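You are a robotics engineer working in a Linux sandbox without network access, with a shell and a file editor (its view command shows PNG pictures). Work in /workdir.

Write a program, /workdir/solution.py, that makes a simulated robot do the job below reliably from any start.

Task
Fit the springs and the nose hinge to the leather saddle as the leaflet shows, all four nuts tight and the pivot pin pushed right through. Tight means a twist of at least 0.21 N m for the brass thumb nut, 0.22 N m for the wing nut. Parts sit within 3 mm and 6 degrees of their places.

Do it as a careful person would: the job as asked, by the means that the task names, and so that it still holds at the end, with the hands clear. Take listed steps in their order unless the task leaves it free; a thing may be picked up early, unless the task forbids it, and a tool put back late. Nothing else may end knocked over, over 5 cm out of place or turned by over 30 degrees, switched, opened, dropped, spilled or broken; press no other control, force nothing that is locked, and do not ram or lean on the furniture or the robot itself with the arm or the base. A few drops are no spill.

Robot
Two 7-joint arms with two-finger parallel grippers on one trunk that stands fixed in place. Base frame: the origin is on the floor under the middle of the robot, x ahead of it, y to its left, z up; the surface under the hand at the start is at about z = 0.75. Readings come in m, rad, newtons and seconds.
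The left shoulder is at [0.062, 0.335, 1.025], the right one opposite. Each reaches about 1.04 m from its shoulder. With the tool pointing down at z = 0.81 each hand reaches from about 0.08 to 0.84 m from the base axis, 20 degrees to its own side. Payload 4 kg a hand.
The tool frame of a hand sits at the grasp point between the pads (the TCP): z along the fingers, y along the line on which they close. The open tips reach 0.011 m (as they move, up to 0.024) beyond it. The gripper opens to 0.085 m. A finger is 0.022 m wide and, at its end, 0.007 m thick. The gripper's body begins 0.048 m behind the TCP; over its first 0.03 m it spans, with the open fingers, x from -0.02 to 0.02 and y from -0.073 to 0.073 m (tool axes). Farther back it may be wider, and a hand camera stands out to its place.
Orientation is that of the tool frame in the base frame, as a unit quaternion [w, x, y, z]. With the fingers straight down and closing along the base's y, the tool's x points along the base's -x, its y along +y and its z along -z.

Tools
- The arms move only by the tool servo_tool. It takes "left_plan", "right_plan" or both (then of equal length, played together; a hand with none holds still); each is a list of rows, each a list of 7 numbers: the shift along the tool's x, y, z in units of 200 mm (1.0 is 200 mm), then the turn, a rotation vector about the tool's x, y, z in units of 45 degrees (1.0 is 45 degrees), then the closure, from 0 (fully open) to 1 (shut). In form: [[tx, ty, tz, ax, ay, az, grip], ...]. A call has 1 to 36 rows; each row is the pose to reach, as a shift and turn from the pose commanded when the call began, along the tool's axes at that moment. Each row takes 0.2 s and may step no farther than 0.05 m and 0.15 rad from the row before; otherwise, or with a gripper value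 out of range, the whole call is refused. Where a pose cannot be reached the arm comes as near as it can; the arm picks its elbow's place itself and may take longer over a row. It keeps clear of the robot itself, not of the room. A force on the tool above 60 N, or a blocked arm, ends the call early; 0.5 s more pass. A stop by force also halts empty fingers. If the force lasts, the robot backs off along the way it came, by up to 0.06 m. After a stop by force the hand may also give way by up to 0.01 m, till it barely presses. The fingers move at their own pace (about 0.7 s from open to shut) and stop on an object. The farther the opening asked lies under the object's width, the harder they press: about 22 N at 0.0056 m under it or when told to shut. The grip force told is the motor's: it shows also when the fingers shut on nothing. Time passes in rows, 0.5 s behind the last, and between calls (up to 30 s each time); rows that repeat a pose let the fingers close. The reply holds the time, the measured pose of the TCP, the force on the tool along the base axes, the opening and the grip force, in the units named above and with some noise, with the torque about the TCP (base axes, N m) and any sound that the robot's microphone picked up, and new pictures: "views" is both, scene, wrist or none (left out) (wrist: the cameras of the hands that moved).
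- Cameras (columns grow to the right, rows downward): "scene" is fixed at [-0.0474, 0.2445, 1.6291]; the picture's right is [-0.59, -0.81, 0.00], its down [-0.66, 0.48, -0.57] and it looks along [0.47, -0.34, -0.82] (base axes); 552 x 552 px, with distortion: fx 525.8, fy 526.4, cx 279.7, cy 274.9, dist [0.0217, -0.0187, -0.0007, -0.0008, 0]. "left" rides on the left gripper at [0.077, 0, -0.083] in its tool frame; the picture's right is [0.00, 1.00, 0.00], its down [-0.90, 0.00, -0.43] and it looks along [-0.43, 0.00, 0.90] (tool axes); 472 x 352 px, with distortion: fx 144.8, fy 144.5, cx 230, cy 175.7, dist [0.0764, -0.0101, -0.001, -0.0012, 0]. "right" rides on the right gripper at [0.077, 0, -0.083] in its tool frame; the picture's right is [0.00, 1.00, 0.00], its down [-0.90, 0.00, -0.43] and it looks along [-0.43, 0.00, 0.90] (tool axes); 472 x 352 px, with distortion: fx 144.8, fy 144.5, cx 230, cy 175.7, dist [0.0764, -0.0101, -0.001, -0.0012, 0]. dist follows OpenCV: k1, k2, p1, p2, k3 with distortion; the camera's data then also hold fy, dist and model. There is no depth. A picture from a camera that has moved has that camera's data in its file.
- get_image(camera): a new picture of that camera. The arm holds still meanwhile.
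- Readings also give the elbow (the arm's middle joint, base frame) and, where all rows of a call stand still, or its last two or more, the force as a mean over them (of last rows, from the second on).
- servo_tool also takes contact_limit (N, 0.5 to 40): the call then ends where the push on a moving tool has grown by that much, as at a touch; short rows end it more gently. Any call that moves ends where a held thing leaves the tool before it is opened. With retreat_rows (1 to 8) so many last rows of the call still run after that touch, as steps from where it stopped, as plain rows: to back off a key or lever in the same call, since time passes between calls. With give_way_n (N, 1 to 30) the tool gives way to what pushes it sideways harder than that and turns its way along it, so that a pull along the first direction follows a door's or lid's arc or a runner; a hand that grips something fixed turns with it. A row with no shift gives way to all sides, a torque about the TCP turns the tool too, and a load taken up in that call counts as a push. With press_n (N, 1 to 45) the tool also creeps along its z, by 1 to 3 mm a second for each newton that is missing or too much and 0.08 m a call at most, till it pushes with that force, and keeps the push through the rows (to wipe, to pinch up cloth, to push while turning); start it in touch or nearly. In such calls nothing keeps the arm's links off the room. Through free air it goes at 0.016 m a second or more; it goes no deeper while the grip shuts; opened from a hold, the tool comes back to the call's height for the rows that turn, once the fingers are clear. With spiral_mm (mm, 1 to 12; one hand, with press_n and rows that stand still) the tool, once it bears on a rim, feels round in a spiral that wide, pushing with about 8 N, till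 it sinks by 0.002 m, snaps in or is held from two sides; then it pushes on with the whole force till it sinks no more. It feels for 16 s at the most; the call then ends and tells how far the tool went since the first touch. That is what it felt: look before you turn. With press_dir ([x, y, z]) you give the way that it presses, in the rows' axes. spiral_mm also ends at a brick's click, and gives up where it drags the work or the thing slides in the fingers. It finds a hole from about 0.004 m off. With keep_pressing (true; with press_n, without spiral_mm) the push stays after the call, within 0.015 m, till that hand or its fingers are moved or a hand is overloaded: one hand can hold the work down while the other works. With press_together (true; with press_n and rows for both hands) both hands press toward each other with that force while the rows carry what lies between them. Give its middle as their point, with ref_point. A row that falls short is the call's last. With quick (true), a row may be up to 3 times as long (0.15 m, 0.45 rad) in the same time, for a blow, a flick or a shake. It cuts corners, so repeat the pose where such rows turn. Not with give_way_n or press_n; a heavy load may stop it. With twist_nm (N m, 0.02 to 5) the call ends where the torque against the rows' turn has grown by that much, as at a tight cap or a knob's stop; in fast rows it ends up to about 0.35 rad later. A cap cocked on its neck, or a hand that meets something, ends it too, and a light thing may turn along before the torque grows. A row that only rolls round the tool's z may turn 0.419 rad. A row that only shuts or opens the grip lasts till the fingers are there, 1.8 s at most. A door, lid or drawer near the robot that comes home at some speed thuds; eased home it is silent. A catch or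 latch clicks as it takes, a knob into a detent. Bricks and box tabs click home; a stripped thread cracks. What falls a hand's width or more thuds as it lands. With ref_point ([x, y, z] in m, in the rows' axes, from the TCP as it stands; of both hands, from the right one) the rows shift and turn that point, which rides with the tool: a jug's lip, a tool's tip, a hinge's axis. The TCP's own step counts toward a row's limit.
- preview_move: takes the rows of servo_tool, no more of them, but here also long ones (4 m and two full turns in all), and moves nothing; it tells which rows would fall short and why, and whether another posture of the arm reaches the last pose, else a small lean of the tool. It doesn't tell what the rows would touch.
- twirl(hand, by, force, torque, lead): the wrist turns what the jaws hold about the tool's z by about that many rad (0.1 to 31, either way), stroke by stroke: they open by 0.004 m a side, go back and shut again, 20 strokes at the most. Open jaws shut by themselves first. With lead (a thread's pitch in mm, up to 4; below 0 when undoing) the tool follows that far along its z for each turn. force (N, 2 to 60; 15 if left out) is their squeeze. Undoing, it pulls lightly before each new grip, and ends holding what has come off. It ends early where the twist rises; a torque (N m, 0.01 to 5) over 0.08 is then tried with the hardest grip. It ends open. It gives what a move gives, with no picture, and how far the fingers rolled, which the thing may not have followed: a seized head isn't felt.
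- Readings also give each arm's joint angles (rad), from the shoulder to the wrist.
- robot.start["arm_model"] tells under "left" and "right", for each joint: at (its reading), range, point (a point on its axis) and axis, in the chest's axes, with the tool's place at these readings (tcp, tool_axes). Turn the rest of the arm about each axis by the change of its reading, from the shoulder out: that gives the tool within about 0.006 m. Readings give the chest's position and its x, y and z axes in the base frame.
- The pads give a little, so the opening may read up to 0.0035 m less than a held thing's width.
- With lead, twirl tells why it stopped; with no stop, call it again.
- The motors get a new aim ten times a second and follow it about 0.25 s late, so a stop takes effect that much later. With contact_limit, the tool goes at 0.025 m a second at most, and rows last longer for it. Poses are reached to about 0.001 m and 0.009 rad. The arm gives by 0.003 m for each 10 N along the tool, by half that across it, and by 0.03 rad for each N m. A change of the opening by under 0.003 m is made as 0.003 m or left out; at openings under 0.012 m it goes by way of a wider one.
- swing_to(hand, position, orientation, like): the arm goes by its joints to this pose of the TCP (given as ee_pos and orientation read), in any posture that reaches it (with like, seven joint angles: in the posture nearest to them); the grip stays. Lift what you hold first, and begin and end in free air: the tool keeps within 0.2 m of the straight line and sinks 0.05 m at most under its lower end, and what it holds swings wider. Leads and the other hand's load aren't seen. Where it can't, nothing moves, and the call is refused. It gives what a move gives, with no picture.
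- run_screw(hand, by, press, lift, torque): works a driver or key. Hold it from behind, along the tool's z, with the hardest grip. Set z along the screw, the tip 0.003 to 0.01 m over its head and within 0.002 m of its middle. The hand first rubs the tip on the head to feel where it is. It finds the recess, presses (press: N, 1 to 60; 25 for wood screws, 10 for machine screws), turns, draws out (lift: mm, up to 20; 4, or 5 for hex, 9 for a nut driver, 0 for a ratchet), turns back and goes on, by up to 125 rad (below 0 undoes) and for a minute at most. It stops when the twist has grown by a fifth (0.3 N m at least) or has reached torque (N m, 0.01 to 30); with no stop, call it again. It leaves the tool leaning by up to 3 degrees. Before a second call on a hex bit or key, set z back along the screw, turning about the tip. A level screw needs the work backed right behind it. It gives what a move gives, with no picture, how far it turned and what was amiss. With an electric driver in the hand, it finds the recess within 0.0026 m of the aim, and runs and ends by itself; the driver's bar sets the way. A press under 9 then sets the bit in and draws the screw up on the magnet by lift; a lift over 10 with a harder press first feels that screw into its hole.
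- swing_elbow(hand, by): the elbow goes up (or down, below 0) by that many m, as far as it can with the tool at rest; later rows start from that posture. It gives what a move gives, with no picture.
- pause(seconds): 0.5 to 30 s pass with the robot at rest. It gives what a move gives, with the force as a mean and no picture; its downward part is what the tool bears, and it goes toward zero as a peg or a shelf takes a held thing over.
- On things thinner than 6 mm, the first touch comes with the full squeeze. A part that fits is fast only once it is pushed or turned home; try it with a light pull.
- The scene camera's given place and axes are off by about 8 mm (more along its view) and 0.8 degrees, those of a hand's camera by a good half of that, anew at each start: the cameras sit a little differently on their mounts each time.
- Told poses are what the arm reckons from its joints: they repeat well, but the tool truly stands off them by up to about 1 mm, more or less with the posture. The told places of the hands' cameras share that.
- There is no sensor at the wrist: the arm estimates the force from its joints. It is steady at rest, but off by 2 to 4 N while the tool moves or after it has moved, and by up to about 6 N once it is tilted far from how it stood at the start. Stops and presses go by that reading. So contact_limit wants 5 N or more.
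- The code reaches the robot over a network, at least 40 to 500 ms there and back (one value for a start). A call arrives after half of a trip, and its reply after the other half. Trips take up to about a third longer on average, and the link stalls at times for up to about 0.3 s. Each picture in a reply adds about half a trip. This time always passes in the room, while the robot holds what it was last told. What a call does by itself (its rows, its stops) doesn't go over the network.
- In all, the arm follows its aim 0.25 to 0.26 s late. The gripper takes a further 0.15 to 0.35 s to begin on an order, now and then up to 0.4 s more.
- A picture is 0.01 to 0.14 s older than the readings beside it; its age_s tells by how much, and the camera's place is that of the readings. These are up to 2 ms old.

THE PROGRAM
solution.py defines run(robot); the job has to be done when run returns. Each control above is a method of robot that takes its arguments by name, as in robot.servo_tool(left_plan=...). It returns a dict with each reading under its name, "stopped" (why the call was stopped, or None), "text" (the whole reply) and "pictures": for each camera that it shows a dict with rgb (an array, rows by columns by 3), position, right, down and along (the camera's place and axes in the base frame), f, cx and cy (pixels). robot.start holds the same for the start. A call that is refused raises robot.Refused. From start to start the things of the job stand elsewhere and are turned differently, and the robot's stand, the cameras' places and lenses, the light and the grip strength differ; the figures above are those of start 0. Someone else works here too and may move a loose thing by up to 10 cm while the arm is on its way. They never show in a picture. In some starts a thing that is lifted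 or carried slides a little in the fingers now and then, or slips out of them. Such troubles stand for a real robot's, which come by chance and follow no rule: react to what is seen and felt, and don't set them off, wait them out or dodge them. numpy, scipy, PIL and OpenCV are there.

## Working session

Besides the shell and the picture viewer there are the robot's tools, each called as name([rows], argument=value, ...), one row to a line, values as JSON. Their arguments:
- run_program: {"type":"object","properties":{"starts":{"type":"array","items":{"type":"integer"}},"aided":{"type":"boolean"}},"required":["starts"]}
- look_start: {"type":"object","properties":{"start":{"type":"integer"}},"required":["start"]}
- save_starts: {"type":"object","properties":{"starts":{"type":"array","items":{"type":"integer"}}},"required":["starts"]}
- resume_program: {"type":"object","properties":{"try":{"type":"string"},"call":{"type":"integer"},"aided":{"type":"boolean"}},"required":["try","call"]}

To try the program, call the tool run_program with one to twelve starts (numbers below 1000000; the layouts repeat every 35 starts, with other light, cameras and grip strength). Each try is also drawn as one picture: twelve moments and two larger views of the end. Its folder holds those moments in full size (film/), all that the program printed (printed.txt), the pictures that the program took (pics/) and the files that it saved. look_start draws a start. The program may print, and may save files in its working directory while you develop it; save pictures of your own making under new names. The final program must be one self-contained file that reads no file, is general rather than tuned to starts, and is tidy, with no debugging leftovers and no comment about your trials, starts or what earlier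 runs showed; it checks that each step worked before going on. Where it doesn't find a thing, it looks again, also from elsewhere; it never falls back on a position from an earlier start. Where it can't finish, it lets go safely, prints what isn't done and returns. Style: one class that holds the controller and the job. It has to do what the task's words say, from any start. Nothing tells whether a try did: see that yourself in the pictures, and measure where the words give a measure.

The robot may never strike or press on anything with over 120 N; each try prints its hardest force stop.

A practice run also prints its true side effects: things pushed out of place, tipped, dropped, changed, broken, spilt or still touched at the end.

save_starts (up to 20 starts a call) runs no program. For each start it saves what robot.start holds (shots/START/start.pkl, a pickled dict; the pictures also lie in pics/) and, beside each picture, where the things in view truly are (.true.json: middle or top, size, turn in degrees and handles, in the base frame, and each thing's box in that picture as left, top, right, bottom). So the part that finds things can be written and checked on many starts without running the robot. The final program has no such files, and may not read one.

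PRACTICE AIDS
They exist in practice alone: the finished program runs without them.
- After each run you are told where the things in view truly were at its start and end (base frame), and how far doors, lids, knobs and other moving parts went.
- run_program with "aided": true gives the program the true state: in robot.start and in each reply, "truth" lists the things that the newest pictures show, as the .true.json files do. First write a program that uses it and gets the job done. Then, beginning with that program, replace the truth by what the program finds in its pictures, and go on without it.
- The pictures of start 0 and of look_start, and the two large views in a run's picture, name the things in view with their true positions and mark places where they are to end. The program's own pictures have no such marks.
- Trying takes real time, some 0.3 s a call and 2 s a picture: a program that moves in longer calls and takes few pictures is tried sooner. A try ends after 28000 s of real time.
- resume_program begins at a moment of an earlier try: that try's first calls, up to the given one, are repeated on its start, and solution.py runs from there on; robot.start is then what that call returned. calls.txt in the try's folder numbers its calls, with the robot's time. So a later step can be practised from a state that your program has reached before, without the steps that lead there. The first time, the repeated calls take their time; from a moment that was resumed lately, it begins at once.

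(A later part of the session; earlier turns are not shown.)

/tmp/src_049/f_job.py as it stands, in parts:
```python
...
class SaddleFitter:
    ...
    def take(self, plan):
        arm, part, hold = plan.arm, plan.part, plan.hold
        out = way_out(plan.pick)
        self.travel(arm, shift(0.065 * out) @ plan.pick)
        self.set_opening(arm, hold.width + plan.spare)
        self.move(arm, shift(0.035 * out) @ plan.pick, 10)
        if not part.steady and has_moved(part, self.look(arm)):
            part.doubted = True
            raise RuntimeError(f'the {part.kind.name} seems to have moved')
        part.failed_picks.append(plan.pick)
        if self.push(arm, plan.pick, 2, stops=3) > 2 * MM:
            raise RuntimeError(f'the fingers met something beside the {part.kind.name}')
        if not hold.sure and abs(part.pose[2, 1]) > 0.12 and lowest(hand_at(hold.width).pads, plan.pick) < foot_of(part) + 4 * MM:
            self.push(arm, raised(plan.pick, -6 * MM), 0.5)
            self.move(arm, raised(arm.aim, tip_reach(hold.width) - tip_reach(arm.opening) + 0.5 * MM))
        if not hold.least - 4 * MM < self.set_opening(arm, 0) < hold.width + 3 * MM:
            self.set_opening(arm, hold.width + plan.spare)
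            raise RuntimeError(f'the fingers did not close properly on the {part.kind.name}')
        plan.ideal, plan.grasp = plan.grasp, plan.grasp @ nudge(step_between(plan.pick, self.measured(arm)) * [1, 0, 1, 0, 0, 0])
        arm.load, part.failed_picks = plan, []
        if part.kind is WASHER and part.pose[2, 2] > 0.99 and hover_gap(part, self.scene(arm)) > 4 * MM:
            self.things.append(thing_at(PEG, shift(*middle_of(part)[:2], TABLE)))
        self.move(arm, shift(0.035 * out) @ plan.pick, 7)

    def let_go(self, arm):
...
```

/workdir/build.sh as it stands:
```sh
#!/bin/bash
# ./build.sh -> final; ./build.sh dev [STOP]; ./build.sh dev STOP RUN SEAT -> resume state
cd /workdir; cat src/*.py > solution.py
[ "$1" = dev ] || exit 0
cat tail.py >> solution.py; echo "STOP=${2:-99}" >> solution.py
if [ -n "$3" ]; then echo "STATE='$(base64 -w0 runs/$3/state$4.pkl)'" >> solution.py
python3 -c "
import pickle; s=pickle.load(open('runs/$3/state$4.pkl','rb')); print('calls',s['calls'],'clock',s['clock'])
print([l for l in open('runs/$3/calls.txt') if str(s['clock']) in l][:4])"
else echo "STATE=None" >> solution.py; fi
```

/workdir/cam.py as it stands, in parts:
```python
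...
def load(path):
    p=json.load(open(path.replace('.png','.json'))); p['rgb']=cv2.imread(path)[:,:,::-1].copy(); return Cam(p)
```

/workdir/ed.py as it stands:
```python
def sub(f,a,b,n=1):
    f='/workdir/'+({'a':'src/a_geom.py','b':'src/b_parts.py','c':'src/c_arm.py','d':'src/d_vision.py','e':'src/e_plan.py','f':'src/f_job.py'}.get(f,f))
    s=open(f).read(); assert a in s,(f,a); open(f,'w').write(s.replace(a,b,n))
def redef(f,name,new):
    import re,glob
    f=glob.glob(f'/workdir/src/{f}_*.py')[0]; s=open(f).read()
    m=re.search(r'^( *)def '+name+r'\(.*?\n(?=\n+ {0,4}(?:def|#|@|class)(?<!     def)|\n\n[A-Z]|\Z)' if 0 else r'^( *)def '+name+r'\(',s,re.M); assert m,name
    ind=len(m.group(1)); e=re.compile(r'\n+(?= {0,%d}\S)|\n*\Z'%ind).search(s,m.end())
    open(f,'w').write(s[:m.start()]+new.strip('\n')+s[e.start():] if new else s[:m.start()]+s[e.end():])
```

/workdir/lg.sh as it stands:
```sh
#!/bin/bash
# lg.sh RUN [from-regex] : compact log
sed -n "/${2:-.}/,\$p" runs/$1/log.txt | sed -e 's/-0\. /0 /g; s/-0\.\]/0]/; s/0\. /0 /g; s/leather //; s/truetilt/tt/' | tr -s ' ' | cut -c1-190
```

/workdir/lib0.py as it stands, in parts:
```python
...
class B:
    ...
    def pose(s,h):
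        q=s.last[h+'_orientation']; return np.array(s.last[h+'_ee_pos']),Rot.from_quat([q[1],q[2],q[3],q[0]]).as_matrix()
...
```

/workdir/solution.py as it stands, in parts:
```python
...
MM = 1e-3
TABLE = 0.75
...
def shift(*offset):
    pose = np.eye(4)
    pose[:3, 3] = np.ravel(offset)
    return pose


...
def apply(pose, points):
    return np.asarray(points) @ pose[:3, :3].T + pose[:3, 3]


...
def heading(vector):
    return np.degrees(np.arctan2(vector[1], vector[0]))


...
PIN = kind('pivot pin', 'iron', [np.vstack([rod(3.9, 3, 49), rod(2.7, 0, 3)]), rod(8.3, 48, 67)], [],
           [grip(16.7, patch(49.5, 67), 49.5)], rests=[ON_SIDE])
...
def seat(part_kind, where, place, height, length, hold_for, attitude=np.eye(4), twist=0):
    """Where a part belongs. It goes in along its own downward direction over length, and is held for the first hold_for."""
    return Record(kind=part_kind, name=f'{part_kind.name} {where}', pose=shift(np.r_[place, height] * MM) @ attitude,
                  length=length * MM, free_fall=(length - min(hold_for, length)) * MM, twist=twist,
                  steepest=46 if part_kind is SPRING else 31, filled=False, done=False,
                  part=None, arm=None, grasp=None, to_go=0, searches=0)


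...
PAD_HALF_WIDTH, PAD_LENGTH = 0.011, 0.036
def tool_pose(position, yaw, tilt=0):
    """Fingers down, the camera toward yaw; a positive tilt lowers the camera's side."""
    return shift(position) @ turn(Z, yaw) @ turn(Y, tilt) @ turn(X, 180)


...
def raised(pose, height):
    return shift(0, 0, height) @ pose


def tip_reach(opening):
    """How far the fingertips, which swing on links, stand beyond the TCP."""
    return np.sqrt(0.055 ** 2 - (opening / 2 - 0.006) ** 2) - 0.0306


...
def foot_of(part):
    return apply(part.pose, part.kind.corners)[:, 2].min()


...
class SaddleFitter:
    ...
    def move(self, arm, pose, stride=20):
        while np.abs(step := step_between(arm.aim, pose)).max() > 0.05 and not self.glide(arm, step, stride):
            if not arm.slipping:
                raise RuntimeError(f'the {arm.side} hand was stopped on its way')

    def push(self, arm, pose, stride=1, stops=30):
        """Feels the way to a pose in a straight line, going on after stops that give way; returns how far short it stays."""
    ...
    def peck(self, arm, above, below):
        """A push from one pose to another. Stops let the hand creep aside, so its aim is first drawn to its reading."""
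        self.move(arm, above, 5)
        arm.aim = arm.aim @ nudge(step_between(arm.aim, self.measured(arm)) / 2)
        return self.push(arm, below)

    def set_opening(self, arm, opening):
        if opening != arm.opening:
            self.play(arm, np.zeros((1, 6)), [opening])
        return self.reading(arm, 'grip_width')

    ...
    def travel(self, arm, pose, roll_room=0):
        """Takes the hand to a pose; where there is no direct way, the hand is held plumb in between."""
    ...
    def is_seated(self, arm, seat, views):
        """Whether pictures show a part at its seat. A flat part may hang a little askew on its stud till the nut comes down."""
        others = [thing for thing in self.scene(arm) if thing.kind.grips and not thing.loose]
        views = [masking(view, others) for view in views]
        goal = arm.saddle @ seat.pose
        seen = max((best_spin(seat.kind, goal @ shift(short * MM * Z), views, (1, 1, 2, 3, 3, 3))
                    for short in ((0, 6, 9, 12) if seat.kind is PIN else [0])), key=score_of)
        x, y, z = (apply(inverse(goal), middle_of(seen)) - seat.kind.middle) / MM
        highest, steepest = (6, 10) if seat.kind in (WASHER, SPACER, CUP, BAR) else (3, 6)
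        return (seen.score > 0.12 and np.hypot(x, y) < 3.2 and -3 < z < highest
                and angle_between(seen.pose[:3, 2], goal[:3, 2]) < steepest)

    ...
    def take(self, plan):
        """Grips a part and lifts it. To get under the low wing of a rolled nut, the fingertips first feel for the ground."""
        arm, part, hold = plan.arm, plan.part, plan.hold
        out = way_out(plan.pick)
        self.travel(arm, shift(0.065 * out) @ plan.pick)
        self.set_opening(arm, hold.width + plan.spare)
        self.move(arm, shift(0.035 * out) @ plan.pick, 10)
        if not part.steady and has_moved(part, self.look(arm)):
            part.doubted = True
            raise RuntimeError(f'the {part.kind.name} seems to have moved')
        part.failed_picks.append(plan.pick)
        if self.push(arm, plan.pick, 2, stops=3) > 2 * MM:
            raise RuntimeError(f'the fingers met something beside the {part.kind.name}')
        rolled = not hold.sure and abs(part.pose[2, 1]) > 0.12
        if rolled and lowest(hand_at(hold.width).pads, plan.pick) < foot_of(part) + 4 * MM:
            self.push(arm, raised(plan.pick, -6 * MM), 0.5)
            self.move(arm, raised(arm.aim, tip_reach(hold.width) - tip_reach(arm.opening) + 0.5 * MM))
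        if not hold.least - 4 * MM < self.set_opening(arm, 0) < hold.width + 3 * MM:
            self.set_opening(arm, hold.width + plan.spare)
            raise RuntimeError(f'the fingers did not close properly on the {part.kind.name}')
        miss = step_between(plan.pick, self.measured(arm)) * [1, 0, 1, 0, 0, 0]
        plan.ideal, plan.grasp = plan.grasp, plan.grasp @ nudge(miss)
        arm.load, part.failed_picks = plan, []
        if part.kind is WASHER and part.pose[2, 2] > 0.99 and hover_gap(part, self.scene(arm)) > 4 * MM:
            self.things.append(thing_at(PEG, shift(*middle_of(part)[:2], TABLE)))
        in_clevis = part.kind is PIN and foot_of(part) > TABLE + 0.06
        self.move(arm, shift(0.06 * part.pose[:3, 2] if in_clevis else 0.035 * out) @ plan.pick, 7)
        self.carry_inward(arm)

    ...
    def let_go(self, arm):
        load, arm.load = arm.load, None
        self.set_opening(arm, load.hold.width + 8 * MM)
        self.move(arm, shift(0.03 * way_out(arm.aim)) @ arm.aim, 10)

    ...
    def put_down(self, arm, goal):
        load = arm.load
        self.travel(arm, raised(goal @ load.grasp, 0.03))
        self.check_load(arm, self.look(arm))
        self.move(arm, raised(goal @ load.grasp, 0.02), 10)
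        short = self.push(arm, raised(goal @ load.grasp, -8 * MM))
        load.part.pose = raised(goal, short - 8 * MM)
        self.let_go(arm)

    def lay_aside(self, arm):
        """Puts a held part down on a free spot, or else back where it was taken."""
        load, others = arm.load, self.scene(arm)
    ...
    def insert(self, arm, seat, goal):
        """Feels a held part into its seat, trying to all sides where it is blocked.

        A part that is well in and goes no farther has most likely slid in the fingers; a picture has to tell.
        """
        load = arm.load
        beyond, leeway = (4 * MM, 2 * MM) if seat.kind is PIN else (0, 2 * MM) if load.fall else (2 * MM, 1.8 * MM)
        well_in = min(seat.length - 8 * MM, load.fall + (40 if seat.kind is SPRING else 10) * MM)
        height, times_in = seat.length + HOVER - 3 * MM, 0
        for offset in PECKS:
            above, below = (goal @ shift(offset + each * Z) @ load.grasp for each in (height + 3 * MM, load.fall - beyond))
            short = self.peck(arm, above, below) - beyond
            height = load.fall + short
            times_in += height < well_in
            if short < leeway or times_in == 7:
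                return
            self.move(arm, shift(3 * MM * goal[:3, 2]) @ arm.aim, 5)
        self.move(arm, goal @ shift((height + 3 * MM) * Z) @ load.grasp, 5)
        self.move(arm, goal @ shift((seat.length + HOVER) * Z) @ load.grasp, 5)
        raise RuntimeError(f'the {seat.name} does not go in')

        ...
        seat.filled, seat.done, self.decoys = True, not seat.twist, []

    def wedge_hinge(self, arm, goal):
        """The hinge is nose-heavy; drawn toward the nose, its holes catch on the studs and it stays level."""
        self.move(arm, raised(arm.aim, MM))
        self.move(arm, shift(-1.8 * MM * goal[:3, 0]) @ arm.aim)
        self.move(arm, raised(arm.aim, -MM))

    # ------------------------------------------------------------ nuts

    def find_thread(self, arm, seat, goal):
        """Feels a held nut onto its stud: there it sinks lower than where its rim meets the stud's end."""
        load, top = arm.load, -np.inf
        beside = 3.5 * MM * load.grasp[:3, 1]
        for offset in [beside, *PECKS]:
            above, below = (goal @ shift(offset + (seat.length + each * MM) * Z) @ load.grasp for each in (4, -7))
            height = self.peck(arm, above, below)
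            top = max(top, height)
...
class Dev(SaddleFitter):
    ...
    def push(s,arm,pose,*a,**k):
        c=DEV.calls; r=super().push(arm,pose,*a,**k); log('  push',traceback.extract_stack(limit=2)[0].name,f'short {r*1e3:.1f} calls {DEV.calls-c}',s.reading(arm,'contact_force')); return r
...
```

resume_program(try="050_start169", call=201, aided=true)

```text
start 169: the program ran to its end; ended at 1877 s after 676 calls; force stops 0; side effects: none; picture: runs/053_start169/film.png
truly, at the start (base frame, m): coil spring middle [0.632, 0.103, 0.794], turned -35.0 degrees; spring cup middle [0.547, 0.166, 0.767], turned 32.0 degrees; thick leather washer middle [0.48, 0.152, 0.77], turned -92.0 degrees; coil spring middle [0.789, 0.19, 0.784], turned 60.0 degrees; spring cup middle [0.527, 0.358, 0.757], turned -12.0 degrees; thick leather washer middle [0.478, 0.087, 0.77], turned -92.0 degrees; spring cross bar middle [0.563, -0.586, 0.772], turned -68.0 degrees; thick leather washer middle [0.415, 0.154, 0.77], turned -92.0 degrees; hinge spacer middle [0.451, 0.353, 0.755], turned -179.0 degrees; thick leather washer middle [0.413, 0.089, 0.77], turned -92.0 degrees; hinge spacer middle [0.437, 0.255, 0.765], turned 45.0 degrees; nose hinge middle [0.448, -0.503, 0.774], turned 32.0 degrees; pivot block middle [0.757, -0.358, 0.777], turned -105.0 degrees; pivot pin middle [0.625, -0.371, 0.78], turned -90.0 degrees; brass thumb nut middle [0.617, 0.225, 0.767], turned -92.0 degrees; brass thumb nut middle [0.549, 0.227, 0.767], turned -92.0 degrees
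truly, at the end (base frame, m): coil spring middle [0.632, 0.103, 0.794], turned -35.0 degrees; spring cup middle [0.547, 0.166, 0.767], turned 32.0 degrees; thick leather washer middle [0.48, 0.152, 0.77], turned -92.0 degrees; coil spring middle [0.789, 0.19, 0.784], turned 60.0 degrees; spring cup middle [0.527, 0.358, 0.757], turned -12.0 degrees; thick leather washer middle [0.525, -0.12, 0.799], turned -156.0 degrees; spring cross bar middle [0.561, -0.587, 0.772], turned -67.0 degrees; thick leather washer middle [0.415, 0.154, 0.77], turned -92.0 degrees; thick leather washer middle [0.47, -0.119, 0.799], turned 0.0 degrees; nose hinge middle [0.471, -0.12, 0.827], turned -91.0 degrees; pivot block middle [0.415, -0.118, 0.844], turned -92.0 degrees; pivot pin middle [0.415, -0.131, 0.829], turned -91.0 degrees; brass thumb nut middle [0.617, 0.225, 0.767], turned -92.0 degrees; brass thumb nut middle [0.549, 0.227, 0.767], turned -92.0 degrees; wing nut middle [0.525, -0.12, 0.828], turned -56.0 degrees; wing nut middle [0.469, -0.119, 0.828], turned -70.0 degrees
```

```bash
cd /workdir && ./lg.sh 053_start169 | grep -vE "push (take|put_down)|held|inhand" | awk '/push peck/{printf "%s ", $6; next} {print}' | cut -c1-200
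```

```text
2 0 survey 19 [array([ 605.6, -118.6]), array([ 604.7, -121.4])] real 1
2 0 SEAT 5 wing nut on the front nose stud real 1
13 474 pinpoint wing nut 0.41 [ 454.2 -364.8 767.8] tilt 92 roll -18 err[-0.8 -0.8 -0.2] tt 90 pic 5
13 474 plan wing nut right down [ 483.7 -347.3 763.8] 27 tilt 2/63 cost 43 spare 14 fall 0 w38
44 537 pinpoint wing nut 0.32 [ 483.9 -338.3 770.5] tilt 0 roll 0 err[-0.1 -1.3 -0.5] tt 0 pic 10
44 537 plan wing nut right seat tilt 0/0 cost -1 spare 14 fall 0 w16
48 546 !! wing nut on the front nose stud: the wing nut seems to have moved.
58 563 pinpoint wing nut 0.08 [ 470.1 -336.5 772. ] tilt 107 roll -27 err[46.1 33.5 1. ] tt 0 pic 14
58 563 !! wing nut on the front nose stud: the wing nut is no longer where it was.
77 596 pinpoint wing nut 0.39 [ 422.9 -371.3 770.5] tilt 0 roll 0 err[-1.1 -1.3 -0.5] tt 0 pic 20
77 596 plan wing nut right seat tilt 0/0 cost -1 spare 14 fall 0 w16
87 623 saddle [-0.4 0.5 -0.1]
8.4 5.7 109 666 !! wing nut on the front nose stud: forced interruption.
120 678 saddle [-0.1 -0.2 -0.4]
123 688 push regain_nut short -0.2 calls 1 [1.9 0.5 0.5]
159 782 stop servo_tool stopped in row 28 (right hand): the torque grew by the amount asked; the commanded pose is now the measured one
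161 784 wrench True 2 0.71
163 787 SEAT 6 wing nut on the rear nose stud real 421
174 808 pinpoint wing nut 0.51 [ 353.2 -351.6 758.3] tilt 90 roll -0 err[-0.8 -0.6 0.3] tt 90 pic 27
174 808 plan wing nut right down [ 408.7 -347.3 763.8] 27 tilt 0/63 cost 84 spare 7 fall 0 w38
203 868 pinpoint wing nut 0.44 [ 410 -346. 770.5] tilt 0 roll -0 err[0 -1. -0.5] tt 0 pic 32
203 868 plan wing nut right seat tilt 0/0 cost -6 spare 14 fall 0 w16
215 896 saddle [-0.8 0.6 0.1]
8.1 7.3 5.5 245 954 !! wing nut on the rear nose stud: forced interruption.
256 967 saddle [-0.3 -0.4 0.1]
259 979 push regain_nut short 0.0 calls 1 [ 1.6 -2.3 2.4]
295 1072 stop servo_tool stopped in row 3 (right hand): the torque grew by the amount asked; the commanded pose is now the measured one
297 1075 wrench True 2 0.64
299 1078 SEAT 7 pivot block in the clevis real 780
309 1090 saddle [ 0.1 -0.5 0 ]
309 1090 clevis [-188.4 -0.1] -0.3
319 1103 pinpoint pivot block 0.43 [ 756. -359.3 776.9] tilt 0 roll 0 err[-1. -1.3 -0.1] tt 0 pic 43
319 1103 plan pivot block right seat tilt 0/0 cost -13 spare 14 fall 0 w8
330 1124 saddle [-0.1 0.1 0.1]
-0.4 336 1139 fit is_seated 0.47 [-0.3 -0.6 1.3 -3.9 0.7 0.5] pic 46
336 1139 SEAT 8 pivot pin through the clevis real 843
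347 1154 pinpoint pivot pin 0.42 [ 617.8 -371.8 779.6] tilt 90 roll -0 err[-2.2 -0.8 -0.4] tt 6 pic 49
347 1154 plan pivot pin right seat tilt 0/15 cost 3 spare 14 fall 0 w17
358 1180 saddle [ 1. 0.1 -0.1]
0.6 364 1198 fit is_seated 0.29 [-0.1 -2.8 2.1 1.8 0.1 0.7] pic 52
364 1198 fit is_seated 0.40 [-0.2 -1.2 1.5 2.3 -0.5 1.6] pic 52
364 1198 fit is_seated 0.44 [ 0 -4. 0.6 3.6 0.9 0.3] pic 52
364 1198 fit is_seated 0.09 [-0.6 -2. 1.1 0.8 0.6 1. ] pic 52
374 1210 saddle [-1. 0 0.1]
374 1210 fit is_seated 0.09 [ 0.5 -2.2 0.2 -1.8 -0.3 -0.7] pic 55
374 1210 fit is_seated 0.34 [-0.4 -1.4 1.9 1.6 1.6 -0.6] pic 55
374 1210 fit is_seated 0.36 [-0.2 -1.5 -0.6 2. 1.3 -0.2] pic 55
374 1210 fit is_seated 0.09 [-0.5 -1.7 0.8 0.8 2.3 -0.3] pic 55
383 1222 pinpoint pivot pin 0.19 [ 406.6 -132.3 813. ] tilt 90 roll 0 err[ -8.4 -1.3 -16. ] tt 4 pic 58
383 1222 !! pivot pin through the clevis: the pivot pin is no longer where it was.
393 1234 !! pivot pin through the clevis: the pivot pin is nowhere near its last place.
397 1254 saddle [ 0.3 -0.7 -0.1]
419 1299 saddle [-0.4 0.9 0 ]
441 1360 saddle [ 0.5 -0.7 0 ]
463 1404 saddle [-0.3 0.8 0 ]
485 1463 saddle [ 0.3 -0.8 0 ]
507 1506 saddle [-0.3 0.9 0 ]
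529 1565 saddle [ 0.5 -0.6 0 ]
551 1608 saddle [-0.6 0.4 0 ]
578 1670 pinpoint pivot pin 0.12 [ 306.9 -457. 783.5] tilt 0 roll 0 err[-108.1 -326. -45.5] tt 4 pic 120
578 1670 !! pivot pin through the clevis: the pivot pin is no longer where it was.
588 1685 !! pivot pin through the clevis: the pivot pin is nowhere near its last place.
592 1703 saddle [ 0.1 -0.3 0 ]
614 1746 saddle [-0.3 0.4 0 ]
636 1805 saddle [ 0.5 -0.5 0 ]
658 1848 saddle [-0.3 0.5 0 ]
676 1876 !! Giving up: the pivot pin through the clevis could not be fitted.
676 1876 !! Not done: pivot pin through the clevis, spring on the right long stud, spring on the left long stud, spring cup on the right long stud, spring cup on the left long stud, washer o
676 1876 END real 1463
```

```bash
cd /workdir && cat > e1.py <<'E'
from ed import *
sub('f',"""        in_clevis = part.kind is PIN and foot_of(part) > TABLE + 0.06
        self.move(arm, shift(0.06 * part.pose[:3, 2] if in_clevis else 0.035 * out) @ plan.pick, 7)
""","""        self.move(arm, shift(0.035 * out) @ plan.pick, 7)
""")
sub('f',"""            if short < leeway or times_in == 7:
""","""            if short < leeway or times_in == 7 and seat.kind is not PIN:
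""")
sub('f',"""        self.let_go(arm)
        if self.is_seated(""","""        self.let_go(arm)
        if seat.kind is PIN:
            self.push_pin(arm, goal)
        if self.is_seated(""")
sub('f',"""    # ------------------------------------------------------------ nuts
""","""    def push_pin(self, arm, goal):
        \"\"\"Pushes the pin right through, with the side of the shut fingers on its head.\"\"\"
        head = apply(goal, PIN.corners[:, 2].max() * Z)
        home = tool_pose(head, heading(-goal[:, 2])) @ shift(-PAD_HALF_WIDTH, 0, 5 * MM - tip_reach(0))
        behind = home @ shift(-0.015 * X)
        self.travel(arm, raised(behind, 0.035))
        self.set_opening(arm, 0)
        if self.push(arm, behind, 2, stops=3) < 2 * MM:
            self.push(arm, home @ shift(3 * MM * X), stops=3)
            self.move(arm, arm.aim @ shift(-4 * MM * X))
        self.move(arm, raised(arm.aim, 0.035), 10)

    # ------------------------------------------------------------ nuts
""")
sub('f',"""        return (seen.score > 0.12 and np.hypot(x, y) < 3.2 and -3 < z < highest
""","""        return (seen.score > 0.12 and np.hypot(x, y) < (5 if seat.kind is PIN else 3.2) and -3 < z < highest
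""")
E
python3 e1.py; ./build.sh dev 9 053_start169 8 && cat >> solution.py <<'E'
_ins=Dev.insert; DEV.p=0
def ins(s,arm,seat,goal):
    if seat.kind is PIN and not DEV.p:
        DEV.p=1; load=arm.load
        s.peck(arm,goal@shift(.07*Z)@load.grasp,goal@shift(.004*Z)@load.grasp); return
    return _ins(s,arm,seat,goal)
Dev.insert=ins
E
```

```text
calls 336 clock 1138.6
['536 1138.6 s servo_tool\n']
```

resume_program(try="053_start169", call=536, aided=true)

```text
start 169: the program ran to its end; ended at 1219 s after 40 calls; force stops 0; side effects: none; picture: runs/054_start169/film.png
truly, at the start (base frame, m): coil spring middle [0.632, 0.103, 0.794], turned -35.0 degrees; spring cup middle [0.547, 0.166, 0.767], turned 32.0 degrees; thick leather washer middle [0.48, 0.152, 0.77], turned -92.0 degrees; coil spring middle [0.789, 0.19, 0.784], turned 60.0 degrees; spring cup middle [0.527, 0.358, 0.757], turned -12.0 degrees; thick leather washer middle [0.478, 0.087, 0.77], turned -92.0 degrees; spring cross bar middle [0.563, -0.586, 0.772], turned -68.0 degrees; thick leather washer middle [0.415, 0.154, 0.77], turned -92.0 degrees; hinge spacer middle [0.451, 0.353, 0.755], turned -179.0 degrees; thick leather washer middle [0.413, 0.089, 0.77], turned -92.0 degrees; hinge spacer middle [0.437, 0.255, 0.765], turned 45.0 degrees; nose hinge middle [0.448, -0.503, 0.774], turned 32.0 degrees; pivot block middle [0.757, -0.358, 0.777], turned -105.0 degrees; pivot pin middle [0.625, -0.371, 0.78], turned -90.0 degrees; brass thumb nut middle [0.617, 0.225, 0.767], turned -92.0 degrees; brass thumb nut middle [0.549, 0.227, 0.767], turned -92.0 degrees
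truly, at the end (base frame, m): coil spring middle [0.632, 0.103, 0.794], turned -35.0 degrees; spring cup middle [0.547, 0.166, 0.767], turned 32.0 degrees; coil spring middle [0.789, 0.19, 0.784], turned 60.0 degrees; spring cup middle [0.527, 0.358, 0.757], turned -12.0 degrees; thick leather washer middle [0.525, -0.12, 0.799], turned -156.0 degrees; spring cross bar middle [0.561, -0.587, 0.772], turned -67.0 degrees; thick leather washer middle [0.415, 0.154, 0.77], turned -92.0 degrees; thick leather washer middle [0.47, -0.119, 0.799], turned 0.0 degrees; nose hinge middle [0.471, -0.12, 0.827], turned -91.0 degrees; pivot block middle [0.415, -0.118, 0.844], turned -92.0 degrees; pivot pin middle [0.415, -0.124, 0.828], turned -91.0 degrees; brass thumb nut middle [0.617, 0.225, 0.767], turned -92.0 degrees; wing nut middle [0.525, -0.12, 0.828], turned -56.0 degrees; wing nut middle [0.469, -0.119, 0.828], turned -70.0 degrees; leather saddle middle [0.531, -0.12, 0.824], turned -90.0 degrees; rib board middle [0.52, -0.417, 0.765], turned -89.0 degrees
```

```bash
cd /workdir && ./lg.sh 054_start169 | cut -c1-160
```

```text
2 0 survey 16 [array([ 604. , -118.5]), array([ 603. , -121.3])] real 782
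2 0 SEAT 8 pivot pin through the clevis real 782
13 1154 pinpoint pivot pin 0.42 [ 617.8 -371.7 779.3] tilt 90 roll -0 err[-2.2 -0.7 -0.7] tt 6 pic 5
13 1154 plan pivot pin right seat tilt 0/15 cost 3 spare 14 fall 0 w17
18 1170 push take short 0.1 calls 1 [ 2.7 -2.6 1.2]
20 1173 held 16.7 31.5
24 1180 inhand [0.5 0 0 0.6] pic 7
24 1180 saddle [ 0.6 0.2 -0.1]
27 1196 push peck short 0.3 calls 2 [ 2.6 -1.7 0.9]
34 1209 push push_pin short 0.0 calls 1 [ 3. -2.1 2.3]
36 1215 push push_pin short 3.7 calls 2 [ 2.5 -2.9 1. ]
39 1217 fit is_seated 0.36 [-0.7 -1.6 0.5 2.6 1.7 0.1] pic 8
39 1217 fit is_seated 0.09 [-0.2 -2.7 0.6 1.9 0.3 0.1] pic 8
39 1217 fit is_seated 0.16 [-0.3 -2.6 1.2 1.9 0.6 0.1] pic 8
39 1217 fit is_seated 0.07 [-0.2 -0.9 0.8 0.7 0.5 0.1] pic 8
39 1217 !! Giving up: dev stop.
40 1219 !! Not done: spring on the right long stud, spring on the left long stud, spring cup on the right long stud, spring cup on the left long stud, washer on
40 1219 END real 864
```

```bash
cd /workdir && ./build.sh dev && cp -r src /tmp/src_055; free -m | head -2
```

```text
               total        used        free      shared  buff/cache   available
Mem:            3984         301        3736          13         140        3682
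```

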